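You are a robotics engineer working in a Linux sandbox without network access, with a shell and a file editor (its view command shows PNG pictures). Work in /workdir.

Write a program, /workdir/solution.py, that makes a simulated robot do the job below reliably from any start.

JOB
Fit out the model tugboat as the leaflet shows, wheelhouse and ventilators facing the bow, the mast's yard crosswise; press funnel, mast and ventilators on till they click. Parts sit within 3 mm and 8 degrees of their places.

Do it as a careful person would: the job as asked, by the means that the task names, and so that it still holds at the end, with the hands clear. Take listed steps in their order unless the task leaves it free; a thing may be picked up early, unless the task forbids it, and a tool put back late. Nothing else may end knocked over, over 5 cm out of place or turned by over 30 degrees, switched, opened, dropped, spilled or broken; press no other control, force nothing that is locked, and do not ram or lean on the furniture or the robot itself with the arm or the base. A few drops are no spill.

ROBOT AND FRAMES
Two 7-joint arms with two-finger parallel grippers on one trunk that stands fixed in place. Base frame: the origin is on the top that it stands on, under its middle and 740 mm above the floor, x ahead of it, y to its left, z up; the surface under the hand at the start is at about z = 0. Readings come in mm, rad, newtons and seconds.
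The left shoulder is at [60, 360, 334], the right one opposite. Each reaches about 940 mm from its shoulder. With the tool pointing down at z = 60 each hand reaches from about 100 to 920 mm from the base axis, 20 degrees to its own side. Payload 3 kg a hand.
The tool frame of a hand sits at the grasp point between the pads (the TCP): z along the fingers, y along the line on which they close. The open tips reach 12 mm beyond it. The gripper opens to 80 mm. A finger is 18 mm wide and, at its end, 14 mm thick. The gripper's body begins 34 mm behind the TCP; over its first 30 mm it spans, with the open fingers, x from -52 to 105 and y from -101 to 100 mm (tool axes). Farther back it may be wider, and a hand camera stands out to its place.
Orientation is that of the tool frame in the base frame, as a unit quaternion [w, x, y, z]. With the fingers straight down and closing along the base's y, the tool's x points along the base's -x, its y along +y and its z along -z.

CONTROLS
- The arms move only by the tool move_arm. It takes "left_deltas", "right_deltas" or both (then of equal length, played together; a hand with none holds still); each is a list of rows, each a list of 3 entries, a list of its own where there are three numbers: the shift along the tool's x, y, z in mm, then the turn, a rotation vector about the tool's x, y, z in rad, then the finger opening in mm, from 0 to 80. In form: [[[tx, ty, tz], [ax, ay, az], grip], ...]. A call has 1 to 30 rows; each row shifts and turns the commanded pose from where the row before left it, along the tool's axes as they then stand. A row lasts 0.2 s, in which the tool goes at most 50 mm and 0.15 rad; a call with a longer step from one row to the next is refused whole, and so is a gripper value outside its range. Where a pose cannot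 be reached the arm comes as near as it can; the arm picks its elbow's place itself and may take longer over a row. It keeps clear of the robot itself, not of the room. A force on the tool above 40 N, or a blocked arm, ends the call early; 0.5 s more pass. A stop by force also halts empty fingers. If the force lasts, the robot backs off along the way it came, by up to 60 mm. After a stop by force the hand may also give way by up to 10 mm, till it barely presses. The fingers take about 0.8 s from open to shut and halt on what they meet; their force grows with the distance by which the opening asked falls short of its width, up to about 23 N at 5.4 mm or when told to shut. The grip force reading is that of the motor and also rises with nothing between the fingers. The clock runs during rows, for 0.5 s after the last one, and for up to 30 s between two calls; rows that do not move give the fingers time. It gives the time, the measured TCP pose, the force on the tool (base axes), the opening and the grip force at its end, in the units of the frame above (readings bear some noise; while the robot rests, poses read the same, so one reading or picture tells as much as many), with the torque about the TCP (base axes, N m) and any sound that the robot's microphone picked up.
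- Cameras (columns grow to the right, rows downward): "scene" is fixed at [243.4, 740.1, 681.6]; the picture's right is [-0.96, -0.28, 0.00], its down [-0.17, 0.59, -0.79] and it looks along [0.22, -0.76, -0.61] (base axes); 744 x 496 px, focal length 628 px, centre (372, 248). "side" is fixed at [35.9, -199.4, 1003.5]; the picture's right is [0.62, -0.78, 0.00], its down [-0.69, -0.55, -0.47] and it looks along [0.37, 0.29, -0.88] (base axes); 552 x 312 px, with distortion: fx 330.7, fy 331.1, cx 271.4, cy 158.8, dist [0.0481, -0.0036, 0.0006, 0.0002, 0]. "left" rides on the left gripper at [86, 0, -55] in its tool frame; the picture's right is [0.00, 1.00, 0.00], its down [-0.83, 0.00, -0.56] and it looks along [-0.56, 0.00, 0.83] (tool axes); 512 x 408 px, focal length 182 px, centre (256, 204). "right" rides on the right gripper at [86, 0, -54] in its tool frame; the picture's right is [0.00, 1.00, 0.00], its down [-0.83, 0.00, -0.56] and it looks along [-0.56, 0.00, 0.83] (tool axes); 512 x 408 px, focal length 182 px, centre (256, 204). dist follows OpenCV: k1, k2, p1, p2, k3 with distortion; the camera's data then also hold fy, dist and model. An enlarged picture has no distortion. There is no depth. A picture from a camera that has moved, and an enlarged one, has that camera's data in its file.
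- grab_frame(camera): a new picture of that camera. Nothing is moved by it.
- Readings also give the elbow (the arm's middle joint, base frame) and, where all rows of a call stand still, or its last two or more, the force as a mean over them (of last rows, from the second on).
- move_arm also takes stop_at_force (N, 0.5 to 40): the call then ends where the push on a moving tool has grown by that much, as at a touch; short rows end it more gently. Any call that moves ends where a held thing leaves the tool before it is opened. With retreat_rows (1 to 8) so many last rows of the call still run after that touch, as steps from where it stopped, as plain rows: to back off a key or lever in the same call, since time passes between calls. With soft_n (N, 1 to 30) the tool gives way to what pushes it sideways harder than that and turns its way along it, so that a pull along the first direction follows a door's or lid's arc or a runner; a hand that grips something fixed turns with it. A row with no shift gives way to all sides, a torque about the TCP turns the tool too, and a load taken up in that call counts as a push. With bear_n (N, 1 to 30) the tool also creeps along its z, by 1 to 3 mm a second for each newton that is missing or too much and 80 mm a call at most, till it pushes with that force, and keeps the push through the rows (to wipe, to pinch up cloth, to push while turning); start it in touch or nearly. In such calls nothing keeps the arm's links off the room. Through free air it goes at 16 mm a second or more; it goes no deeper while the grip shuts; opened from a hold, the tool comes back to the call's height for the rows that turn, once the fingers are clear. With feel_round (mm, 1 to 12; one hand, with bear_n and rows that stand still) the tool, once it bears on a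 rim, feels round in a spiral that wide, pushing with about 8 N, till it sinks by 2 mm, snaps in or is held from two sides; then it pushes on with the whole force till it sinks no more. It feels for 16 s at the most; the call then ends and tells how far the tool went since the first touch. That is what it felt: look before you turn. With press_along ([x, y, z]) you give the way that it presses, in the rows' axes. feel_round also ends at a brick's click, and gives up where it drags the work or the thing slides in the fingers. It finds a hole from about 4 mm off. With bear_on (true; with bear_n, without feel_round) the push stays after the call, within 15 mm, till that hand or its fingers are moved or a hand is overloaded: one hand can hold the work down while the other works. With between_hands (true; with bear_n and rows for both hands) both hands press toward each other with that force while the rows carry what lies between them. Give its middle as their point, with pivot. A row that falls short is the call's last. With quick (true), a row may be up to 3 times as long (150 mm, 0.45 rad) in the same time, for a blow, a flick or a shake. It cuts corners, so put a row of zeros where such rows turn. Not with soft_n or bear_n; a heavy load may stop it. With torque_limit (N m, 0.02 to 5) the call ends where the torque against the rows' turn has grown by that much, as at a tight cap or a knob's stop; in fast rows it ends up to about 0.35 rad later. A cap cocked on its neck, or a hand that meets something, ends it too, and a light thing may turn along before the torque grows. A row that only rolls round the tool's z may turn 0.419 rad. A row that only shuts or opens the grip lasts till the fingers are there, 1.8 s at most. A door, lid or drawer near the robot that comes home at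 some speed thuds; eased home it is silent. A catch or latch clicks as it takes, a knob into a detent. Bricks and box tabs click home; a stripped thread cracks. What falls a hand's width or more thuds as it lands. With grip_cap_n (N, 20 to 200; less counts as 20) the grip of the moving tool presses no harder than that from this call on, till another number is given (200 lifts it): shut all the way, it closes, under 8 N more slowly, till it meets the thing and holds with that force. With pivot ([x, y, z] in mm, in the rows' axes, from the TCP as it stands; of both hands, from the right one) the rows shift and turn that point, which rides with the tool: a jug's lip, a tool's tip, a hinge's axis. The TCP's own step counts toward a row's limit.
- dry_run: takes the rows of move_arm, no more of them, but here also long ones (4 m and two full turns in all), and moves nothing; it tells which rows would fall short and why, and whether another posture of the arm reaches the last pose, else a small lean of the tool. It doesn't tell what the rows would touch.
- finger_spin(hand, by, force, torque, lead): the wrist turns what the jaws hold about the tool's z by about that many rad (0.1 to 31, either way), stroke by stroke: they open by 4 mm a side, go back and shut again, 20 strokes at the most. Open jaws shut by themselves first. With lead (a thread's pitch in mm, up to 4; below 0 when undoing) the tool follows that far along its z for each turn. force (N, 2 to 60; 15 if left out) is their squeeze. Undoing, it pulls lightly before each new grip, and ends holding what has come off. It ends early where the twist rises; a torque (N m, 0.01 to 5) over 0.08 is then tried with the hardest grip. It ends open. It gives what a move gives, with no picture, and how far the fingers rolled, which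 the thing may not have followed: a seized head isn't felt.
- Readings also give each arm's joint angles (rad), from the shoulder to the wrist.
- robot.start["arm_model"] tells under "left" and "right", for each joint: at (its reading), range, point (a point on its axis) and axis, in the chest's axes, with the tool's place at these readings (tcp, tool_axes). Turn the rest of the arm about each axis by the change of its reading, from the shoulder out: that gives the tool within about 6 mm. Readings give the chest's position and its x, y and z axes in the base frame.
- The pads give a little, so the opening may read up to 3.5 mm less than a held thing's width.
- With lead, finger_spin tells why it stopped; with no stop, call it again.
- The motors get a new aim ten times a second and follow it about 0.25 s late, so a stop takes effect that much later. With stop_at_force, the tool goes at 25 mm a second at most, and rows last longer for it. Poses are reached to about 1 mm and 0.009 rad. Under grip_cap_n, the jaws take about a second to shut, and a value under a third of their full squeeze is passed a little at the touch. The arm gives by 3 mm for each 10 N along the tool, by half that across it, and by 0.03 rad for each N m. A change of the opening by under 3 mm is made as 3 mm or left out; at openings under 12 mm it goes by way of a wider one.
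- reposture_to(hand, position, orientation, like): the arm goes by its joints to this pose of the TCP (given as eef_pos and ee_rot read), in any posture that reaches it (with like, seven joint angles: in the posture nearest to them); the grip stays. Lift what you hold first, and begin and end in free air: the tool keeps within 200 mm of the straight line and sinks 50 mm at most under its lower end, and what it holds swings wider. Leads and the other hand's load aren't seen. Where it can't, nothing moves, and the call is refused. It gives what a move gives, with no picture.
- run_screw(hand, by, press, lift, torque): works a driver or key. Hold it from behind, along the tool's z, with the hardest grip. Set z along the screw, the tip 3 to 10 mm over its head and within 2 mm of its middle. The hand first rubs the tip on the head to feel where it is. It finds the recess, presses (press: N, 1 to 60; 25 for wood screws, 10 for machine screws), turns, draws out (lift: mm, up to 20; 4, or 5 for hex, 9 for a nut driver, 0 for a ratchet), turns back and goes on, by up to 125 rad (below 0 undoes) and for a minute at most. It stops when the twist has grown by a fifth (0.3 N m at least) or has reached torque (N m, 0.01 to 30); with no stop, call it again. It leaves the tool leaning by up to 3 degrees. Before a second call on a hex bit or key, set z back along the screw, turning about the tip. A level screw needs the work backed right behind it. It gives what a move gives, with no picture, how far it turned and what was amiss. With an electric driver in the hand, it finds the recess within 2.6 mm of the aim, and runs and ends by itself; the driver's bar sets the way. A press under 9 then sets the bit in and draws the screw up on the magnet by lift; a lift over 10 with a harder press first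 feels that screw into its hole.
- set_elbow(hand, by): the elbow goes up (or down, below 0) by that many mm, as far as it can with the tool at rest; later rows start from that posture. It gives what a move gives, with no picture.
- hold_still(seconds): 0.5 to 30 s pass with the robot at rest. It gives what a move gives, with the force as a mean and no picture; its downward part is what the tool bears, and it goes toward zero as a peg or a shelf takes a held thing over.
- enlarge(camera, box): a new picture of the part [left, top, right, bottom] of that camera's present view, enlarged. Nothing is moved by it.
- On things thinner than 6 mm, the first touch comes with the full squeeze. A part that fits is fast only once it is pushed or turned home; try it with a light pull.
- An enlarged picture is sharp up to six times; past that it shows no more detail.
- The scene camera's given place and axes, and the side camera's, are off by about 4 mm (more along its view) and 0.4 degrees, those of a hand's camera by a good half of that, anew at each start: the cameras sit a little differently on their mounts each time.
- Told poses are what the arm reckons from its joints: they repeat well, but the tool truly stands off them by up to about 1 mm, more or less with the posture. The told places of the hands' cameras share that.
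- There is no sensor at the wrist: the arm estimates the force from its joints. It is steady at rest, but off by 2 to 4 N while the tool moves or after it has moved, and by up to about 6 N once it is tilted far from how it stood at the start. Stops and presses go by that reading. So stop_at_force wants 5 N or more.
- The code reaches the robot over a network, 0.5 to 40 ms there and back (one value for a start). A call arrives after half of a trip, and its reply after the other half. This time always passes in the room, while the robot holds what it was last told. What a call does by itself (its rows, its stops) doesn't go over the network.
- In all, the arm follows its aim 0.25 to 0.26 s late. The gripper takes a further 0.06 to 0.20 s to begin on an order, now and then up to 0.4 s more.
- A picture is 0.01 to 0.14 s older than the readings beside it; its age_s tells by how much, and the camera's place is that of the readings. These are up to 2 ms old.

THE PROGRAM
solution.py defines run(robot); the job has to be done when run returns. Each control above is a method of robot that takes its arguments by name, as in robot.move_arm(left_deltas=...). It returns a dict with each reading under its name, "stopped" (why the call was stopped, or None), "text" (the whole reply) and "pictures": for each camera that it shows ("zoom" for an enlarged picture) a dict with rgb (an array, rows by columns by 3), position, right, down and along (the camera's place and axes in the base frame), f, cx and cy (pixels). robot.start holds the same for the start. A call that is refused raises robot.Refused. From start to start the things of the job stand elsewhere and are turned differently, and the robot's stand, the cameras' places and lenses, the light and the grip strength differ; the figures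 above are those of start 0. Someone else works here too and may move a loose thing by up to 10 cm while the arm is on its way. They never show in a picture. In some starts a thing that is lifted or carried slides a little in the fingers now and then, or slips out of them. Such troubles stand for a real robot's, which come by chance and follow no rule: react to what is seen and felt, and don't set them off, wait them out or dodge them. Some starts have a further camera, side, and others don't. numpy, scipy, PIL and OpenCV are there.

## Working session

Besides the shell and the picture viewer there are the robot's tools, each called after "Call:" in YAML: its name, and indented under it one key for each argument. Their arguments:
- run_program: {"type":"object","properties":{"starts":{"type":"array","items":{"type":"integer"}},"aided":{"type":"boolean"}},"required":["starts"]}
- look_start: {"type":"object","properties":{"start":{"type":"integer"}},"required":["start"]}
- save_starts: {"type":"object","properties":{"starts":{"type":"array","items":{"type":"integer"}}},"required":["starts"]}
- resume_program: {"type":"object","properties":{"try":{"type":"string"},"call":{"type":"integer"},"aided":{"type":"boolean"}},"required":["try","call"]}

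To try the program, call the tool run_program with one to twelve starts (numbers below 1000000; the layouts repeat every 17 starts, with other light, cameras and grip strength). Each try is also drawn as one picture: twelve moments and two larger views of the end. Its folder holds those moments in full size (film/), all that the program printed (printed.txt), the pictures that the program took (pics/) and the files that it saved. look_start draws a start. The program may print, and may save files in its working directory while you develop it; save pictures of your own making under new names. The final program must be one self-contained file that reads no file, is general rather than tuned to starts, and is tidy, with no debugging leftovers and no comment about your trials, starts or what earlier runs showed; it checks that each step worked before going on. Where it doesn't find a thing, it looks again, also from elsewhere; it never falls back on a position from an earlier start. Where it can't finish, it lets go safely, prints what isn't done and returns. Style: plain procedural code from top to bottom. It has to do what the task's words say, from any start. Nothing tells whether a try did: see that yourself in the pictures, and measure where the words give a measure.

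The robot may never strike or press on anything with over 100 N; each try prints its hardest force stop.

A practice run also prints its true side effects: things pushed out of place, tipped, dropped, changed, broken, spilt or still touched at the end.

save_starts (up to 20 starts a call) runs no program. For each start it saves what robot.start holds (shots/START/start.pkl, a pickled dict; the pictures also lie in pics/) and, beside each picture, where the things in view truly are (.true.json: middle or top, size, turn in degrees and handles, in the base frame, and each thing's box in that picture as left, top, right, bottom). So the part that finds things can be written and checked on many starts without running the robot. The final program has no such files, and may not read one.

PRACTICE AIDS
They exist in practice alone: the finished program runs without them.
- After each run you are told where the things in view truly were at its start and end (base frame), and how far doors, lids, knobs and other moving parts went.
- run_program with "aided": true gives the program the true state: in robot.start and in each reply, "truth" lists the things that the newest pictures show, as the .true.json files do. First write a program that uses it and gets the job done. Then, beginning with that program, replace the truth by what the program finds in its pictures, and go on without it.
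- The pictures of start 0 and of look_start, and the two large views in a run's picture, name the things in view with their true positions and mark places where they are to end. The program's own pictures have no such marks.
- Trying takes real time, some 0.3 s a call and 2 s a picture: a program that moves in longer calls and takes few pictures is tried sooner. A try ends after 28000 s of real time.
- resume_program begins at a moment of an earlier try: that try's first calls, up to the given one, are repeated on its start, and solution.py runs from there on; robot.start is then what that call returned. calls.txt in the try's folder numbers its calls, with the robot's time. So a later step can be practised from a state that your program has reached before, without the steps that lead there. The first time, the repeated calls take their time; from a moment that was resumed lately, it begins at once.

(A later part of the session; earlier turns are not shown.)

```bash
cd /workdir; cat src/50_arms.py src/55_move.py src/60_look.py
```

```text
# ---------------------------------------------------------------- the arms

HANDS = ("left", "right")
ARMS = {}  # the joints and the camera of each arm
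NOW = {}  # the latest readings
DOWN = turn(Y, 180)
LINK_RADIUS = 62


def learn_joints(hand):
    chest, told = frame(np.transpose(NOW["chest axes"]), NOW["chest position"]), NOW["arm_model"][hand]
    low, high = np.transpose(told["range"])
    return dict(at=np.array(told["at"]), low=low, high=high, point=carry(chest, told["point"]),
                axis=unit(told["axis"]) @ chest[:3, :3].T, tool=chest @ frame(np.transpose(told["tool_axes"]), told["tcp"]),
                failed=[])


def tool_pose(hand):
    return frame(Rotation.from_quat(np.roll(NOW[hand + "_ee_rot"], -1)).as_matrix(), NOW[hand + "_eef_pos"])


def posture_of(hand):
    return np.array(NOW[hand + "_joint angles"], float)


def forward(hand, postures):
    """Tool poses, joint places and joint axes for rows of joint angles."""
    arm, places, axes = ARMS[hand], [], []
    moved = np.tile(np.eye(4), (len(postures), 1, 1))
    for point, axis, angle in zip(arm["point"], arm["axis"], (postures - arm["at"]).T):
        places.append(moved[:, :3, :3] @ point + moved[:, :3, 3])
        axes.append(moved[:, :3, :3] @ axis)
        moved[:, :3, :3] = moved[:, :3, :3] @ Rotation.from_rotvec(np.outer(angle, axis)).as_matrix()
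        moved[:, :3, 3] = places[-1] - moved[:, :3, :3] @ point
    return moved @ arm["tool"], np.stack(places, 1), np.stack(axes, 1)


def solve(hand, goals, seeds, rounds=36):
    """Joint angles near the seeds that put the tool on the goals, and whether they do."""
    arm, postures = ARMS[hand], np.array(seeds, float)
    for left in range(rounds, 0, -1):
        tools, places, axes = forward(hand, postures)
        error = np.c_[(goals[:, :3, 3] - tools[:, :3, 3]) / 300, rotvec(goals[:, :3, :3] @ tools[:, :3, :3].transpose(0, 2, 1))]
        slopes = np.concatenate([np.cross(axes, tools[:, None, :3, 3] - places) / 300, axes], 2)
        drift = 0.3 * (np.clip(postures, arm["low"] + 0.5, arm["high"] - 0.5) - postures)
        drift[:, 2] += 0.3 * (seeds[:, 2] - postures[:, 2])
        drift *= left > 8
        square = slopes.transpose(0, 2, 1) @ slopes + 1e-3 * np.eye(6)
        step = drift + (slopes @ np.linalg.solve(square, (error - (drift[:, None] @ slopes)[:, 0])[..., None]))[..., 0]
        postures = np.clip(postures + step / np.maximum(1, np.abs(step).max(1, keepdims=True) / 0.4), arm["low"], arm["high"])
    return postures, np.linalg.norm(error, axis=1) < 3e-3


def link_balls(hand, postures):
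    """The middles of balls that cover an arm from its elbow to its wrist."""
    tools, places, axes = forward(hand, postures)
    balls = [places[:, joint] + 60 * s * axes[:, joint] for joint in (3, 5) for s in SIDES]
    balls += [places[:, 3] + part * (places[:, 5] - places[:, 3]) for part in np.linspace(0, 1, 6)]
    return np.stack(balls + [tools[:, :3, 3] - back * tools[:, :3, 2] for back in (170, 230)], 1)


def arm_clearance(hand, postures, surroundings):
    """How far the links stay off the room and the things in it."""
    balls = link_balls(hand, postures)
    walls, dots = surroundings
    gaps = np.minimum(distances(walls, balls.reshape(-1, 3)).min(1), cKDTree(dots[::5]).query(balls.reshape(-1, 3))[0])
    return gaps.reshape(balls.shape[:2]).min(1) - LINK_RADIUS


def strain(hand, postures):
    """How awkward postures are: near a joint's end, stretched out, or with a straight wrist or a low elbow."""
    arm = ARMS[hand]
    spare = np.minimum(postures - arm["low"], arm["high"] - postures)
    spare[:, 3] = np.minimum(spare[:, 3] + 0.05, postures[:, 3] - 0.55)
    spare[:, 5] = np.minimum(spare[:, 5], postures[:, 5] - 0.1)
    cost = 12 * (np.clip(0.45 - spare, 0, 1) ** 2).sum(1) + 0.5 * postures[:, 2] ** 2 + 0.08 * postures[:, 4] ** 2
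    return np.where(spare.min(1) > 0.08, cost, np.inf)


def postures_for(hand, ways, surroundings):
    """For ways of a few near tool poses each, the best posture at each way's last pose, and its cost."""
    ways = np.asarray(ways)
    seeds = np.array([(-0.8 * elbow, 0.3, elbow, 2.0, wrist, 1.2, roll) for elbow, wrist in
                      ((0, 0), (0, 1.4), (0, -1.4), (0.7, -1), (-0.7, 1), (0.7, 1), (-0.7, -1)) for roll in (-2.6, -0.8, 1.0)])
    postures = np.tile(seeds, (len(ways), 1))
    goals = np.repeat(ways, len(seeds), 0)
    outward = goals[:, 0, :2, 3] - 190 * goals[:, 0, :2, 2] - ARMS[hand]["point"][0, :2]
    postures[:, 0] += np.arctan2(outward[:, 1], outward[:, 0])
    costs = np.zeros(len(goals))
    for k in range(ways.shape[1]):
        alive = np.isfinite(costs)
        if alive.any():
            postures[alive], reached = solve(hand, goals[alive, k], postures[alive], 14 if k else 36)
            clear = arm_clearance(hand, postures[alive], surroundings) > 20
            costs[alive] = np.maximum(costs[alive], np.where(reached & clear, strain(hand, postures[alive]), np.inf))
    costs += 0.04 * np.abs(postures - posture_of(hand)).max(1)
    for failed in ARMS[hand]["failed"]:
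        costs += 3 * (np.abs(postures - failed).max(1) < 0.4)
    best = costs.reshape(len(ways), -1).argmin(1) + len(seeds) * np.arange(len(ways))
    return postures[best], costs[best]


# ---------------------------------------------------------------- moving

LOAD = {}  # the pose of a held part in the tool frame, by the part's name
PARKING, PARKING_RISE = np.array([305, 410, 530]), 150


class Setback(Exception):
    """A step did not work."""


def act(call, **arguments):
    """Makes a call to the robot, keeps the readings and returns why it stopped early, if it did."""
    NOW.update(call(**arguments))
    calllog(arguments)  #DEV
    return NOW["stopped"]


def glide(robot, hand, goal, step=25, **options):
    """Moves the tool straight to a pose, by that many mm a row at most."""
    here = tool_pose(hand)
    way, spin = (inverse(here) @ goal)[:3, 3], rotvec(here[:3, :3].T @ goal[:3, :3])
    count = int(min(max(np.linalg.norm(way) / step, np.linalg.norm(spin) / 0.08), 29)) + 1
    rows = [[Rotation.from_rotvec(-spin * k / count).apply(way / count).tolist(), (spin / count).tolist(), ARMS[hand]["grip"]]
            for k in range(count)]
    return act(robot.move_arm, **{hand + "_deltas": rows}, **options)


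def set_grip(robot, hand, opening):
    ARMS[hand]["grip"] = float(opening)
    act(robot.move_arm, **{hand + "_deltas": [[[0, 0, 0], [0, 0, 0], float(opening)]] * 3})


def tool_clearance(hand, tool, surroundings, enough):
    """How far a hand and its load stay off their surroundings."""
    gap = clearance(hand_body(round(NOW[hand + "_finger_gap"])), tool, surroundings, enough)
    for name, held in LOAD.items():
        gap = clearance(SHAPES[kind_of(name)], tool @ held, surroundings, gap) if ARMS[hand]["grip"] == 0 else gap
    return gap


def with_other_arm(hand, surroundings):
    other = HANDS[hand == "left"]
    balls = link_balls(other, posture_of(other)[None])[0]
    pieces = [box("", *(ball[:, None] + (-LINK_RADIUS - 25, LINK_RADIUS + 25))) for ball in balls]
    pieces.append(("", carry(tool_pose(other), hand_body(80)["corners"])))
    return room(pieces), surroundings[1]


def lifted(hand, posture, surroundings):
    """The posture raised straight up till the hand is well clear of everything, or as far as it goes."""
    tools = np.array([shift(0, 0, rise) for rise in range(0, 200, 15)]) @ forward(hand, posture[None])[0]
    postures, reached = solve(hand, tools, np.tile(posture, (len(tools), 1)), 14)
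    options = [(tool_clearance(hand, tool, surroundings, 35), raised) for tool, raised in zip(tools[reached], postures[reached])]
    return max(options, key=lambda option: option[0], default=(0, posture))


def leg_is_clear(hand, start, end, surroundings, margin):
    postures = np.linspace(start, end, int(np.abs(end - start).max() / 0.04) + 3)[1:-1]
    return arm_clearance(hand, postures, surroundings).min() > min(margin, 12) and all(
        tool_clearance(hand, tool, surroundings, margin) >= margin for tool in np.random.permutation(forward(hand, postures)[0]))


def route(hand, start, end, surroundings, margin):
    """Postures between which the arm can swing straight from start to end."""
    middle, arm = (start + end) / 2, ARMS[hand]
    raised = [middle - rise * np.array((0, 1, 0, 0.2, 0, -1.2, 0)) for rise in (0, 0.1, -0.1, 0.25, 0.45)]
    others = raised[1] + np.random.normal(size=(600, 7)) * np.outer(np.linspace(0.05, 0.6, 600), (1, 1, 1, 1, 2, 1, 2))
    for via in np.clip(np.r_[raised, others], arm["low"] + 0.1, arm["high"] - 0.1):
        if leg_is_clear(hand, via, start, surroundings, margin) and leg_is_clear(hand, via, end, surroundings, margin):
            return [start, end] if (via == middle).all() else [start, via, end]
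    raise Setback("no free way for the arm")


def reposture(robot, hand, posture):
    """Swings an arm a short way by its joints; False if that is refused or stopped."""
    tool = forward(hand, posture[None])[0][0]
    try:
        return not act(robot.reposture_to, hand=hand, position=tool[:3, 3].tolist(), like=posture.tolist(),
                       orientation=np.roll(Rotation.from_matrix(tool[:3, :3]).as_quat(), 1).tolist())
    except robot.Refused:
        note("! refused", hand, tool, posture, "from", posture_of(hand))  #DEV
        return False


def swing_to(robot, hand, posture):
    """Takes an arm to a posture: straight up, across through free air, and straight down."""
    surroundings = with_other_arm(hand, scene(*LOAD))
    (first, start), (last, end) = lifted(hand, posture_of(hand), surroundings), lifted(hand, posture, surroundings)
    stops = route(hand, start, end, surroundings, min(25, first - 4, last - 4))
    steps = [step for a, b in zip(stops, stops[1:])
             for step in np.linspace(a, b, int((np.abs(b - a) / (0.7, 0.5, 0.7, 0.7, 1.2, 0.9, 2)).max()) + 2)[1:]]
    here, raised, above, goal = forward(hand, np.array([posture_of(hand), start, end, posture]))[0]
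    rise, sink = (raised - here)[2, 3], (above - goal)[2, 3]
    if (rise > 5 and glide(robot, hand, shift(0, 0, rise) @ tool_pose(hand))
            or not all(reposture(robot, hand, step) for step in steps) or sink > 5 and glide(robot, hand, goal, 15)):
        ARMS[hand]["failed"].append(posture)
        raise Setback("the arm could not go that way")


def parked(hand):
    return tool_pose(hand)[2, 3] > PARKING[2] - 30 and tool_pose(hand)[0, 3] < PARKING[0] + 30


def park(robot, hand):
    """Draws a hand back in front of its own shoulder, and raises it there, where no shelf is overhead."""
    if not parked(hand):
        top = shift(*PARKING * (1, 1 if hand == "left" else -1, 1)) @ DOWN
        swing_to(robot, hand, postures_for(hand, [[top, shift(0, 0, -PARKING_RISE) @ top]], scene(*LOAD))[0][0])
        glide(robot, hand, top, 45)


def travel(robot, hand, posture):
    park(robot, HANDS[hand == "left"])
    if parked(hand):
        glide(robot, hand, shift(0, 0, -PARKING_RISE) @ tool_pose(hand), 45)
    swing_to(robot, hand, posture)


def travel_to_best(robot, ways, costs, hands=HANDS):
    """Takes a hand to the end of the way that suits an arm best; returns the hand and the way."""
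    surroundings, options = scene(*LOAD), []
    for hand in hands:
        postures, strains = postures_for(hand, ways, surroundings)
        options += zip(strains + costs, [hand] * len(ways), postures, ways)
    cost, hand, posture, way = min(options, key=lambda option: option[0])
    if not np.isfinite(cost):
        raise Setback("no arm reaches there")
    travel(robot, hand, posture)
    return hand, way


# ---------------------------------------------------------------- looking

LEVEL = np.eye(6)[[0, 1, 2, 5]]  # the motions that keep a thing upright
PARTS = ("deckhouse", "wheelhouse", "funnel", "vent 1", "vent 2", "winch", "lifeboat", "mast")


def camera_pose(picture):
    axes = np.transpose([picture["right"], picture["down"], picture["along"]])
    return frame(Rotation.from_matrix(axes).as_matrix(), picture["position"])


def learn_camera(hand):
    picture = NOW["pictures"][hand]
    return dict(camera=inverse(tool_pose(hand)) @ camera_pose(picture), mount=np.eye(4), f=picture["f"],
                centre=np.array([picture["cx"], picture["cy"]]), size=np.array(picture["rgb"].shape[1::-1]))


def look(robot, hand, points=None):
    """A view from a hand's camera, enlarged as far as it still shows the points."""
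    arm = ARMS[hand]
    size, spots = arm["size"], np.array([(0, 0), arm["size"]])
    if points is not None:
        spots = np.clip(project(dict(arm, to_camera=inverse(tool_pose(hand) @ arm["camera"] @ arm["mount"])), points)[0], 0, size)
    share = np.clip((np.ptp(spots, axis=0) / size).max(), 1 / 6, 1)
    corner = np.clip((spots.min(0) + spots.max(0) - share * size) / 2, 0, (1 - share) * size)
    picture = robot.enlarge(camera=hand, box=np.r_[corner, corner + share * size].astype(int).tolist())["pictures"]["zoom"]
    camera, image = camera_pose(picture) @ arm["mount"], cv2.GaussianBlur(picture["rgb"].astype(np.float32), (0, 0), 1)
    tool, tint = camera_pose(picture) @ inverse(arm["camera"]), tints(image)
    if "green" not in arm and (tint[..., 0] < -0.15).mean() > 0.03:
        arm["green"] = np.median(tint[tint[..., 0] < -0.15], axis=0)
    view = dict(image=image, tint=tint - arm.get("green", 0), to_camera=inverse(camera), eye=camera[:3, 3], f=picture["f"], tool=tool,
                centre=np.array([picture["cx"], picture["cy"]]) - 0.5, hands=[(solid(hand_pieces(NOW[hand + "_finger_gap"])[:9]), tool)])
    keep(view, hand)  #DEV
    return view


def surround(shape, pose, margin):
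    """Points that frame a shape with a margin."""
    corners = carry(pose, shape["corners"])
    return np.concatenate([corners + s * margin * axis for s in SIDES for axis in np.eye(3)])


def calibrate(robot, hand):
    """Finds how a camera really sits on its hand, from where it sees the open fingers."""
    fingers = model(finger_pieces(81.2), 1)
    view = dict(look(robot, hand, surround(fingers, tool_pose(hand), 6)), hands=[])
    fits = [fit(fingers, view["tool"] @ shift(*start), [view], (), (4, 3, 2, 1.5, 1), (3, 0.01), play=0.001)
            for start in ((0, 0, 0), (2, 0, 3), (-2, 0, -3), (0, 3, 0), (0, -3, 0))]
    pose, share = max(fits, key=lambda result: result[1])
    if share > 0.4:
        ARMS[hand]["mount"] = shift(*view["to_camera"][:3, :3] @ (view["tool"] - pose)[:3, 3])
    note("mount", hand, ARMS[hand]["mount"][:3, 3], share)  #DEV


def patches(mask):
    """The pixels of the largest patches in a mask."""
    _, labels, stats, _ = cv2.connectedComponentsWithStats(cv2.morphologyEx(mask.astype(np.uint8), cv2.MORPH_OPEN, np.ones((3, 3))))
    areas = np.r_[0, stats[1:, cv2.CC_STAT_AREA]]
    return np.argwhere((areas > 0.15 * areas.max())[labels])[:, ::-1]


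def outline_of(view, mask, z):
    """The pose, with x along it, and the length of the rectangle round patches that lie at a height."""
    spots = patches(mask)
    if len(spots) < 100:
        return np.eye(4), 0
    centre, sides, angle = cv2.minAreaRect(on_level(view, spots, z)[:, :2].astype(np.float32))
    return shift(*centre, z) @ turn(Z, (angle + 90 * (sides[1] > sides[0])) % 180), max(sides)


def find_board_and_hull(view):
    """Notes where the board and the hull are; False if the view does not show both."""
    board, length = outline_of(view, likeness(view["tint"], TINTS["board"]) > 0.3, BOARD_HEIGHT)
    if abs(length - 2 * BOARD_HALF[1]) > 40:
        return False
    board = fit(model(board_pieces()[:1], 6), board @ shift(0, 0, -BOARD_HEIGHT) @ turn(Z, -90), [view], (), (12, 8, 5, 4),
                (10, 3), LEVEL[[0, 1, 3]], 0.001)[0]
    over = np.abs(carry(inverse(board), on_level(view, pixels(view), DECK_HEIGHT))[:, :2]) < BOARD_HALF - (0, 60)
    hull, length = outline_of(view, (likeness(view["tint"], TINTS["deck"]) > 0.3) & over.all(1).reshape(view["image"].shape[:2]), DECK_HEIGHT)
    hull, share = max((fit(SHAPES["hull"], hull @ turn(Z, angle) @ shift(along, 0, 0), [view], (), (12, 8, 5, 3), (10, 5), LEVEL[[0, 1, 3]], 0.001)
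                       for angle in (0, 180) for along in (-12, 0, 12)), key=lambda result: result[1])
    note("board", board[:3, 3], board[1, 0], "hull", length, hull[:3, 3], hull[0, 0], share)  #DEV
    if share > 0.45:
        PLACES.update(board=board, hull=hull)
    return share > 0.45


def get_bearings(robot):
    """Has each camera look over the whole board, to learn its colours and its mount and to find the hull."""
    for hand, side in zip(HANDS, SIDES):
        for x, y in ((340, 60 * side), (380, 200 * side), (380, -80 * side)):
            travel_to_best(robot, [[shift(x, y, 335) @ turn(Y, 10) @ DOWN]], 0, [hand])
            calibrate(robot, hand)
            view = look(robot, hand)
            if "green" in ARMS[hand] and find_board_and_hull(view):
                break
    if "hull" not in PLACES:
        raise Setback("the hull was not found")


def overview(robot, place, tilt=20):
    """Views of the ground round a place, from high above."""
    hand, _ = travel_to_best(robot, [[shift(place[0] + 42, place[1], 310) @ turn(Y, tilt) @ DOWN]], 0)
    return [look(robot, hand, [(place[0] + x, place[1] + y, 0) for x in xs for y in (-half, half)])
            for xs, half in (((-130, 190), 200), ((-215, -20), 130), ((-40, 190), 140))]


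def survey(robot, names):
    """Looks over the board and the table round it and notes where those parts lie."""
    views = [view for y in (-270, -90, 270, 90) for view in overview(robot, carry(PLACES["board"], (0, y, 0)))]
    PLACES["hull"] = fit(SHAPES["hull"], PLACES["hull"], views, things("hull"), (4, 3, 2, 1.5), (3, 1), LEVEL, 1)[0]
    for name in sorted(names, key=lambda name: list(SIGNS).index(kind_of(name))):
        score, pose = search(kind_of(name), views, things(name))
        note("survey", name, score, pose)  #DEV
        if score > 0.35:
            PLACES[name] = pose


def viewpoints(name):
    """Pairs of tool poses, side by side, from which a part can be seen closely, and a cost for each pair."""
    middle, surroundings, ways, costs = carry(PLACES[name], SHAPES[kind_of(name)]["middle"]), scene(), [], []
    for heading in range(0, 360, 45):
        for tilt in (0, -20, 20):
            for distance in (125, 170, 230):
                aimed = shift(*middle) @ turn(Z, heading) @ turn(Y, tilt) @ DOWN @ shift(0, 0, -distance)
                pair = [aimed @ shift(0, 40 * s, 0) for s in SIDES]
                if all(clearance(hand_body(80), tool, surroundings) >= 25 for tool in (aimed, *pair)):
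                    covered = np.mean([hidden(shape, carry(inverse(pose) @ tool, (86, 0, -55)), carry(inverse(pose) @ PLACES[name], SHAPES[kind_of(name)]["skin"][:30]), 0)
                                       for shape, pose in things(name) for tool in pair], axis=1).sum()
                    ways.append(pair)
                    costs.append(distance / 100 + 0.3 * (tilt < 0) + 3 * covered)
                    break
    return ways, np.array(costs)


def inspect(robot, name):
    """Looks at a part closely from two sides and notes its exact pose; forgets it if it is not there."""
    kind, pose = kind_of(name), PLACES[name]
    hand, pair = travel_to_best(robot, *viewpoints(name))
    views = [look(robot, hand, surround(SHAPES[kind], pose, 16))]
    glide(robot, hand, pair[0])
    views.append(look(robot, hand, surround(SHAPES[kind], pose, 16)))
    middle = carry(pose, SHAPES[kind]["middle"])
    score, PLACES[name] = recognise(kind, views, np.r_[middle[:2], floor_at(middle)], 14, things(name), [pose])
    note("inspect", name, score, PLACES[name])  #DEV
    show(name + "_inspect", views, [(SHAPES[kind], PLACES[name])], things(name))  #DEV
    if score < 0.42:
        del PLACES[name]
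        raise Setback("it is not where it was seen")
```

```bash
cd /workdir; cat src/70_plan.py src/90_run.py; cat dev/lib.py dev/data.py dev/cand.py dev/feat.py dev/mock.py dev/plan_t.py dev/m.py dev/ed.py
```

```text
# ---------------------------------------------------------------- choosing how to take a part and where to put it

# What each part goes on, where, and the turns about its upright axis that leave it the same.
SEATS = dict(deckhouse=("hull", [(10, 0, 0)], [0]), wheelhouse=("deckhouse", [(43, 0, 26)], [0]),
             funnel=("deckhouse", [(-8, 0, 26)], range(0, 360, 30)), vent=("deckhouse", [(-49, -15, 26), (-49, 15, 26)], [0]),
             winch=("hull", [(-80, 0, 0)], [0, 180]), lifeboat=("hull", [(-122, 0, 0)], [0]), mast=("hull", [(106, 0, 0)], [0, 180]))

# How each part can be held: the closing direction (None round the upright axis), the width, the middle and a cost.
GRIPS = dict(deckhouse=[(Y, 52, (0, 0, 12), 0), (Y, 52, (22, 0, 12), 0.5), (Y, 52, (-22, 0, 12), 0.5), (Z, 26, (14, 0, 13), 1),
                        (None, 10, (-8, 0, 30.5), 2)],
             wheelhouse=[(Y, 40, (0, 0, 20), 0), (X, 34, (0, 0, 20), 0.3), (Z, 38.5, (0, 14, 19.2), 1), (Z, 38.5, (0, -14, 19.2), 1)],
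             winch=[(Y, 34, (0, 0, 19), 0), (X, 16, (0, 0, 20.6), 1)],
             lifeboat=[(X, 24, (0, 0, 23), 0), (X, 24, (0, 5, 23), 0.2), (X, 24, (0, -5, 23), 0.2), (Y, 60, (0, 0, 23), 1.5)],
             funnel=[(None, 28, (0, 0, 36), 0), (None, 28, (0, 0, 48), 0.2), (None, 28, (0, 0, 26), 0.4), (Z, 68, (0, 0, 34), 1.5)],
             vent=[(None, 13, (0, 0, 10.5), 0), (None, 13, (0, 0, 12), 0.1), (Y, 18, (3, 0, 28), 0.6), (Z, 38, (2, 0, 19), 1)],
             mast=[(None, 12.5, (0, 0, 26), 0), (None, 12.5, (0, 0, 32), 0.3), (None, 7, (0, 0, 50), 1)])
RELEASE = 4.5  # how much wider than a part the fingers open to let it go


def seats(name):
    """The poses in which a part may end, leaving out those that another part has taken."""
    carrier, places, turns = SEATS[kind_of(name)]
    poses = [PLACES[carrier] @ shift(*place) @ turn(Z, angle) for place in places for angle in turns]
    return [pose for pose in poses if all(np.linalg.norm((pose - other)[:3, 3]) > 8 for _, other in things(name, "hull", "deckhouse"))]


def stands(name):
    """For each side that a part can rest on, poses on free spots where it can be set down to be taken anew."""
    kind = kind_of(name)
    reach = BOARD_HALF - SHAPES[kind]["radius"] * 0.8
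    spots = carry(PLACES["board"], [(x, y, BOARD_HEIGHT) for x in np.linspace(-reach[0], 0, 6) for y in np.linspace(-0.7, 0.7, 15) * reach[1]])
    free = cKDTree(scene(name)[1][:, :2]).query(spots[:, :2])[0] - SHAPES[kind]["radius"]
    merit = np.minimum(free, 70) - 0.1 * np.linalg.norm(spots[:, :2] - (320, 0), axis=1)
    first = spots[merit.argmax()]
    second = spots[(merit - 99 * (np.linalg.norm(spots - first, axis=1) < 80)).argmax()]
    groups = [[shift(*spot) @ turn(Z, heading) @ rest for spot in (first, second) for heading in range(0, 360, 30)] for rest in RESTS[kind]]
    if kind == "vent":  # too short to be stood up on the board, as the hand would touch it
        groups[1:] = [[PLACES["hull"] @ shift(-101, y, 0) @ turn(Z, heading) for y in (0, 20) for heading in range(0, 360, 30)]]
    return groups


def grasps(kind, pose):
    """Ways to hold a part that lies in a pose: the cost, the width and the tool's poses in its frame, deepest first."""
    up = pose[2, :3]
    for closing, width, middle, cost in GRIPS[kind]:
        if closing is not None:
            closings = [closing]
        elif abs(up[2]) < 0.7:
            closings = [carry(turn(Z, angle), unit(np.cross(up, Z))) for angle in (0, -7, 7, -14, 14)]
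        else:
            closings = [carry(turn(Z, angle), Y) for angle in range(0, 180, 15)]
        for across in [s * c for c in closings for s in SIDES if abs(c @ up) < 0.4]:
            for pitch in np.arange(-55, 56, 5 if abs(up[2]) < 0.7 else 11):
                ahead = carry(turn(across, pitch), unit((up @ across) * across - up))
                axes = np.c_[np.cross(across, ahead), across, ahead]
                yield (cost + 0.3 * (pitch / 45) ** 2 + 3 * (across @ up) ** 2, width,
                       [frame(axes, middle - depth * ahead) for depth in (1, 4, 6, 7.5, 9)])


def view_cost(tool):
    """A cost for a tool pose that leans far over or has its camera low."""
    return (angle_between(tool[:3, 2], -Z) / 75) ** 2 + max(0, 1 - (tool[2, :3] @ (86, 0, -55)) / 50) ** 2


def room_to_put(tool, width, surroundings):
    """How far the hand stays off other things as it comes down with a part, lets go and draws back."""
    gap = clearance(hand_body(width + RELEASE, 50), tool, surroundings, 5) + 0.5
    for rise in (8, 16, 30):
        gap = clearance(hand_body(width - 1), shift(0, 0, rise) @ tool, surroundings, gap) if gap > 0 else gap
    return gap


def room_to_take(kind, pose, grasp, width, surroundings):
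    """The widest useful opening for a grasp and how far the hand then stays off everything."""
    alone = surroundings[0], carry(pose, SHAPES[kind]["dots"])
    if clearance(hand_body(width + 3), pose @ grasp, alone, 1) < 0.6:
        return width, 0
    options = [(width + extra, clearance(hand_body(width + extra, 70), pose @ grasp, (alone[0], np.r_[alone[1], surroundings[1]]), extra / 3))
               for extra in (14, 8, 5)]
    return max(options, key=lambda option: option[1])


def choices(name, pose, goals, surroundings):
    """Yields the moves of a part to the goals that keep the hand clear at both ends, the likely best first."""
    kind, pairs, taking = kind_of(name), [], {}
    for index, (cost, width, depths) in enumerate(grasps(kind, pose)):
        pairs += [(cost + view_cost(goal @ depths[0]), index, width, depths, goal) for goal in goals if goal[2, :3] @ depths[0][:3, 2] < -0.05]
    for cost, index, width, depths, goal in sorted(pairs, key=lambda pair: pair[0]):
        options = []
        for depth, grasp in enumerate(depths):
            if (index, depth) not in taking:
                taking[index, depth] = room_to_take(kind, pose, grasp, width, surroundings)
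            opening, first = taking[index, depth]
            second = room_to_put(goal @ grasp, width, surroundings) if first > 0.6 else 0
            if second > 0.4:
                options.append(dict(cost=cost + 0.03 * depth ** 2 + 0.6 / first + 0.6 / second, grasp=grasp, width=width, opening=opening, goal=goal))
                if min(first, second) > 3:
                    break
        if options:
            yield min(options, key=lambda option: option["cost"])


def way_in(tool):
    """The poses that the hand passes to take a part, ending with the one that it comes from."""
    return [tool, shift(0, 0, 60) @ tool, tool @ shift(0, 0, -70)]


def way_down(tool):
    """The poses that the hand passes to put a part down, ending with the one that it comes from."""
    return [tool, tool @ shift(0, 0, -50), shift(0, 0, 50) @ tool]


def plan(name, pose, goals):
    """The best move of a part from a pose to one of the goals, with the hand that makes it; None if there is none."""
    surroundings = scene(name)
    moves = choices(name, pose, goals, surroundings)
    for _ in range(8):
        batch, found = list(islice(moves, 30)), []
        for hand in HANDS if batch else ():
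            costs = postures_for(hand, [way_down(move["goal"] @ move["grasp"]) for move in batch], surroundings)[1]
            left = [dict(move, hand=hand, cost=move["cost"] + cost) for move, cost in zip(batch, costs) if np.isfinite(cost)]
            if left:
                postures, costs = postures_for(hand, [way_in(pose @ move["grasp"]) for move in left], surroundings)
                found += [dict(move, posture=posture, cost=move["cost"] + cost) for move, posture, cost in zip(left, postures, costs) if np.isfinite(cost)]
        if found:
            return min(found, key=lambda move: move["cost"])
    return None


def next_move(name):
    """The move that takes a part to its seat, or else to a spot from where it can be taken there."""
    pose, turned = PLACES[name], None
    direct = plan(name, pose, seats(name))
    if direct:
        return dict(direct, final=True)
    for goals in stands(name):
        for _ in range(3):
            move = plan(name, pose, goals)
            if not move:
                break
            if plan(name, move["goal"], seats(name)):
                return dict(move, final=False)
            if not turned and angle_between(move["goal"][2, :3], pose[2, :3]) > 45:
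                turned = dict(move, final=False)
            goals = [goal for goal in goals if gap_between(kind_of(name), goal, move["goal"]) > SHAPES[kind_of(name)]["radius"] / 2]
    return turned


KIND={'deckhouse':'deckhouse','wheelhouse':'wheelhouse','towing winch':'winch','lifeboat':'lifeboat','funnel':'funnel','cowl ventilator':'vent','mast':'mast'}
def run(robot):
    try: main(robot)
    except Exception as e:
        import traceback; note(traceback.format_exc()); print("CRASH", repr(e))
def main(robot):
    NOW.update(robot.start)
    T=list(robot.start["truth"])
    for hand in HANDS:
        ARMS[hand] = dict(learn_joints(hand), **learn_camera(hand), grip=80)
    get_bearings(robot)
    n0=DEVLOG["n"];views=[]
    for y in (-270, -90, 270, 90):
        views+=overview(robot, carry(PLACES["board"], (0, y, 0)))
        for h in HANDS: T+=robot.grab_frame(camera=h)["truth"] if abs(tool_pose(h)[2,3]-310)<20 else []
    PLACES["hull"] = fit(SHAPES["hull"], PLACES["hull"], views, things("hull"), (4, 3, 2, 1.5), (3, 1), LEVEL, 1)[0]
    U=[]
    for t in T[::-1]:
        if t["name"] in KIND and not any(u["name"]==t["name"] and np.linalg.norm(np.subtract(u["centre"],t["centre"]))<5 for u in U): U.append(t)
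    U.sort(key=lambda t:t["centre"][1]);index=dict(survey=[v["n"] for v in views],close=[],truth=U,places=dict(PLACES))
    for i,t in enumerate(U):
        PLACES[KIND[t["name"]]+" %d"%i]=shift(*np.subtract(t["centre"],SHAPES[KIND[t["name"]]]["middle"]))@np.eye(4) if KIND[t["name"]] not in ("mast","funnel") else shift(*t["centre"][:2],9)@RESTS["mast"][0]
    for i,t in enumerate(U):
        k=KIND[t["name"]];name=k+" %d"%i
        try:
            hand, pair = travel_to_best(robot, *viewpoints(name))
            r=SHAPES[k]["radius"]+12;c=np.array(t["centre"],float);pts=[c+s*r*a for s in SIDES for a in (X,Y)]
            a=look(robot,hand,pts);glide(robot,hand,pair[0]);b=look(robot,hand,pts)
            index["close"].append((k,c,a["n"],b["n"]))
        except Setback as e:
            note("setback", name, e)
    pickle.dump(index, open("index.pkl", "wb"))
import sys,glob,pickle,os
sys.path.insert(0,'/workdir/dev')
from grid import tile
for f in sorted(glob.glob('/workdir/src/[0-8]*.py')): exec(compile(open(f).read(),f,'exec'))
def mkview(z,hands=(),corr=None):
    cam=frame(np.array([z['right'],z['down'],z['along']]).T,z['position'])
    u,_,vt=np.linalg.svd(cam[:3,:3]);cam[:3,:3]=u@vt
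    if corr is not None: cam=cam@corr
    return dict(image=cv2.GaussianBlur(z['rgb'].astype(np.float32),(0,0),1.0),rgb=z['rgb'],to_camera=inverse(cam),eye=cam[:3,3],f=z['f'],centre=np.array([z['cx'],z['cy']])-0.5,hands=list(hands))
def hands_of(p,R,gap): return [(solid(hand_pieces(gap)[:9]),frame(R,p))]
def draw(view,items,scale=1,others=(),crop=None):
    im=np.clip(255*(view['rgb'][:,:,::-1]/255.*1.15)**0.8,0,255).astype(np.uint8)
    im=cv2.resize(im,None,fx=scale,fy=scale,interpolation=cv2.INTER_CUBIC)
    for shape,pose in items:
        ch=facing_edges(shape,carry(inverse(pose),view['eye']))
        ch=ch[in_sight(shape,pose,view,shape['edge'][ch],list(others))]
        for u,v in project(view,carry(pose,shape['edge'][ch]))[0]:
            cv2.circle(im,(int(((u+.5)*scale-.5)*16),int(((v+.5)*scale-.5)*16)),12,(255,0,255),-1,cv2.LINE_AA,4)
    return im

def quatR(q): return Rotation.from_quat(list(q[1:])+[q[0]]).as_matrix()
def survey(s): return pickle.load(open(glob.glob(f'/workdir/runs/00[78]_start{s}/survey.pkl')[0],'rb'))
KIND={'deckhouse':'deckhouse','wheelhouse':'wheelhouse','towing winch':'winch','lifeboat':'lifeboat','funnel':'funnel','cowl ventilator':'vent','mast':'mast'}
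def truth(s):
    import json
    T={}
    for f in glob.glob(f'/workdir/shots/{s}/pics/*.true.json'):
        for t in json.load(open(f))['things']: T[t['name'],tuple(t['centre'])]=t
    for t in survey(s)[2]:
        if not any(n==t['name'] and np.linalg.norm(np.subtract(c,t['centre']))<4 for n,c in T): T[t['name'],tuple(t['centre'])]=t
    return [dict(t,kind=KIND[t['name']]) for t in T.values() if t['name'] in KIND]
def survey_views(s):
    MO=pickle.load(open('/workdir/dev/mounts.pkl','rb'));bx,by,tr,D=survey(s)
    return bx,by,[dict(mkview(x[3],hands_of(*x[4],80),shift(*MO[s,x[0]]-(0,0,1.3))),hand=x[0]) for x in D if x[2][1]<200]
def crop(v,items,P,half=45,size=150):
    c,d=project(v,np.array(P,float));k=size/(2*half*v['f']/d);im=draw(v,items,k)
    im=np.pad(im,((size,size),(size,size),(0,0)));u,w=np.clip((c*k+size/2).astype(int),0,np.array(im.shape[1::-1])-size)
    return im[w:w+size,u:u+size]
def add_tints(V):
    for h in ('left','right'):
        f=np.concatenate([tints(v['image'][::4,::4]).reshape(-1,3) for v in V if v['hand']==h])
        ref=np.median(f[f[:,0]<-.15],0)
        for v in V:
            if v['hand']==h: v['tint']=tints(v['image'])-ref
from lib import *
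def loadview(d,n):
    v=pickle.load(open(f'{d}/v{n:03d}.pkl','rb'));im=cv2.imdecode(v.pop('jpg'),1).astype(np.float32)
    v.update(image=im,tint=tints(im)-(v['green'] if v['green'] is not None else 0),hands=[(solid(hand_pieces(v['gap'])[:9]),v['tool'])],n=n)
    return v
def datasets(): return [os.path.dirname(f) for f in sorted(glob.glob('/workdir/runs/01[13]_*/index.pkl'))]
def overlay(view,items,others=(),h=150):
    im=np.ascontiguousarray(np.clip(255*(view["image"][:,:,::-1]/255.*1.15)**0.7,0,255).astype(np.uint8))
    for shape,pose in items:
        if pose is None: continue
        for u,v in project(view,carry(pose,shape["edge"][visible_edges(shape,pose,view,list(others))]))[0]:
            cv2.circle(im,(int(u*16),int(v*16)),16,(255,0,255),-1,cv2.LINE_AA,4)
    return cv2.resize(im,None,fx=h/408,fy=h/408,interpolation=cv2.INTER_AREA)
def label(im,t):
    cv2.putText(im,t,(2,11),0,0.38,(0,255,255),1,cv2.LINE_AA);return im
from data import *
from multiprocessing import Pool
cv2.setNumThreads(1)
def cands(kind,views,place,spread,others):
    shape, bodies = SHAPES[kind], [(room(), np.eye(4))] + others
    best_view=views[0];starts=[];ray=unit(best_view["eye"]-place);out=[]
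    for g, start in guesses(kind, best_view, place, spread):
        if len(starts) < 6 and all(gap_between(kind, start, pose) > 0.25 * shape["radius"] for pose in starts): starts.append(start)
    for pose in starts:
        for reaches in ((4, 3, 2), (2, 1.5, 1)):
            pose = shift(*-np.clip(hover_height(kind, pose, bodies), -9, 9) * ray / ray[2]) @ pose
            pose, share = fit(shape, pose, views, others, reaches, (3, 12), play=0.7)
        out.append((pose,share,hover_height(kind,pose,bodies)))
    return out
def one(d):
    I=pickle.load(open(d+'/index.pkl','rb'));PLACES.clear();PLACES.update(I['places']);R=[];rng=np.random.default_rng(1)
    for k,c,a,b in I['close']:
        V=[loadview(d,a),loadview(d,b)];p=np.r_[c[:2]+rng.normal(size=2)*2,floor_at(c)]
        R.append((d,a,b,k,c,True,cands(k,V,p,14,things())))
        for k2 in {'vent',rng.choice(['winch','wheelhouse','lifeboat','mast'])}:
            p=np.r_[c[:2]+rng.normal(size=2)*10,floor_at(c)]
            if any(KIND[t['name']]==k2 and np.linalg.norm(np.subtract(t['centre'],p)[:2])<30+SHAPES[k2]['radius'] for t in I['truth']): continue
            if SHAPES[k2]['radius']<SHAPES[k]['radius']+12: R.append((d,a,b,str(k2),p,False,cands(k2,V,p,14,things())))
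    return R
if __name__=='__main__':
    R=sum(Pool(2).map(one,datasets(),1),[]);pickle.dump(R,open('cands.pkl','wb'));print(len(R),sum(r[5] for r in R))
from data import *
R=pickle.load(open('cands.pkl','rb'));out=[]
T=np.array(list(TINTS.values()))
def lik(tint,paint,dark,base=.035):
    off=tint-paint;lee=base+0.2*np.linalg.norm(paint[...,:2]-T[0,:2],axis=-1)+0.05*np.clip(-off[...,2]-.3,0,2)
    m=(off[...,0]**2+off[...,1]**2)/lee**2+(off[...,2]/np.where(off[...,2]>0,.3,dark))**2
    return 1/(1+m/3)**2
def agr(k,pose,V,dark):
    sh=SHAPES[k];M=[np.zeros(1)]
    for v in V:
        s=facing_skin(sh,pose,v,100)
        if len(s): M.append(lik(sample(v['tint'],project(v,carry(pose,sh['skin'][s]))[0]),T[sh['paint'][s]],dark))
    return np.concatenate(M).mean()
for d,a,b,k,c,pos,C in R:
    I=pickle.load(open(d+'/index.pkl','rb'));V=[loadview(d,a),loadview(d,b)]
    out.append((d,a,k,c,pos,[(p,s,h,agreement(k,p,V),agr(k,p,V,1.2)) for p,s,h in C]))
pickle.dump(out,open('feat.pkl','wb'))
from plan_t import *
os.chdir('/tmp')
class Mock:
    class Refused(Exception): pass
    def __init__(s): s.t=0;s.n=0;s.low=99
    def reply(s,hand,q,gap=None):
        T=forward(hand,q[None])[0][0];s.n+=1
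        r={hand+'_joint angles':q,hand+'_eef_pos':T[:3,3],hand+'_ee_rot':np.roll(Rotation.from_matrix(T[:3,:3]).as_quat(),1),'stopped':None,'time':s.t,'text':''}
        if gap is not None: r[hand+'_finger_gap']=gap
        return r
    def reposture_to(s,hand,position,orientation,like): s.t+=1.6;return s.reply(hand,np.array(like))
    def move_arm(s,left_deltas=None,right_deltas=None,**k):
        hand='left' if left_deltas else 'right';T=tool_pose(hand);q=posture_of(hand)
        for a,b,g in left_deltas or right_deltas:
            assert np.linalg.norm(a)<=50 and np.linalg.norm(b)<=.15
            T=T@frame(Rotation.from_rotvec(b).as_matrix(),a);Q,ok=solve(hand,T[None],q[None],8);q=Q[0];s.t+=.2
            if not ok[0]: print('short',hand,T[:3,3].round())
        s.t+=.5
        return s.reply(hand,q,g if g else 20)
def tour(s):
    setup(s);P=dict(PLACES);PLACES.clear();R=Mock();t=time.time();out=[]
    for h in HANDS: ARMS[h]['grip']=80
    try:
        for hand,side in zip(HANDS,SIDES):
            travel_to_best(R,[[shift(340,60*side,335)@turn(Y,10)@DOWN]],0,[hand]);PLACES.update(board=P['board'],hull=P['hull'])
        for y in (-270,-90,270,90):
            place=carry(PLACES['board'],(0,y,0));travel_to_best(R,[[shift(place[0]+42,place[1],310)@turn(Y,20)@DOWN]],0)
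        PLACES.update(P)
        for n in sorted((n for n in PARTS if n in PLACES),key=lambda n:PLACES[n][1,3]):
            h,pair=travel_to_best(R,*viewpoints(n));glide(R,h,pair[0]);out.append(h[0])
    except Setback as e: out.append(str(e))
    return f'{s} {"".join(out)} calls {R.n} t {R.t:.0f} cpu {time.time()-t:.0f}'
if __name__=='__main__':
    for r in Pool(2).imap(tour,[int(a) for a in sys.argv[1:]] or range(17)): print(r,flush=True)
import sys,time
from lib import *
from multiprocessing import Pool
def setup(s):
    NOW.update(pickle.load(open(f'/workdir/shots/{s}/start.pkl','rb')))
    for h in HANDS: ARMS[h]=learn_joints(h)
    bx,by,_,_=survey(s);PLACES.clear()
    PLACES['board']=shift(bx,by,0);PLACES['hull']=shift(bx+55,by,76)@turn(Z,90);n=0
    for s_,k,p,sc,e in pickle.load(open('/workdir/dev/poses.pkl','rb')):
        if s_!=s: continue
        if k=='vent': n+=1;k=f'vent {n}'
        if np.linalg.norm(e[:2])<8: PLACES[k]=p
def one(s):
    setup(s);out=[]
    for name in ('deckhouse','wheelhouse','funnel','vent 1','vent 2','winch','lifeboat','mast'):
        t=time.time();txt=''
        if name in PLACES:
          for it in range(3):
            m=next_move(name)
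            if not m: txt+=' NONE';break
            T=m['goal']@m['grasp'];T0=PLACES[name]@m['grasp']
            txt+=' %s c%.1f w%d+%d t%d>%d%s'%(m['hand'][0],m['cost'],m['width'],m['opening']-m['width'],angle_between(T0[:3,2],-Z),angle_between(T[:3,2],-Z),'' if m['final'] else ' |')
            PLACES[name]=m['goal']
            if m['final']: break
        PLACES[name]=seats(name)[0]
        out.append('%s%s %.0fs'%(name[:3],txt,time.time()-t))
    return f'{s}: '+'; '.join(out)
if __name__=='__main__':
    for r in Pool(2).imap(one,[int(a) for a in sys.argv[1:]] or range(17)): print(r,flush=True)
import sys,glob,cv2,numpy as np
sys.path.insert(0,'/workdir/dev')
from grid import tile
cols=int(sys.argv[1]);h=int(sys.argv[2]);F=[f for a in sys.argv[3:] for f in sorted(glob.glob(a))]
ims=[]
for f in F:
    im=cv2.imread(f);im=cv2.resize(im,None,fx=h/im.shape[0],fy=h/im.shape[0],interpolation=cv2.INTER_AREA)
    cv2.putText(im,f.split('/')[-1][:-4],(2,11),0,0.38,(0,255,255),1,cv2.LINE_AA);ims.append(im)
W=max(i.shape[1] for i in ims)
if len({i.shape[1] for i in ims})>1:
    rows=[[]];lim=cols*min(i.shape[1] for i in ims)
    for i in ims:
        if sum(x.shape[1] for x in rows[-1])+i.shape[1]>lim+4: rows.append([])
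        rows[-1].append(i)
    cv2.imwrite('/tmp/m.png',np.vstack([np.pad(np.hstack(r),((0,0),(0,lim+4-sum(x.shape[1] for x in r)),(0,0))) for r in rows]))
else: tile(ims,cols,'/tmp/m.png')
def sub(p,a,b):
    p='/workdir/src/'+p;s=open(p).read();assert a in s,(p,a);open(p,'w').write(s.replace(a,b))
def cut(p,a,b,new):
    p='/workdir/src/'+p;s=open(p).read();i=s.index(a);j=s.index(b,i+1) if b else len(s);open(p,'w').write(s[:i]+new+s[j:])
```

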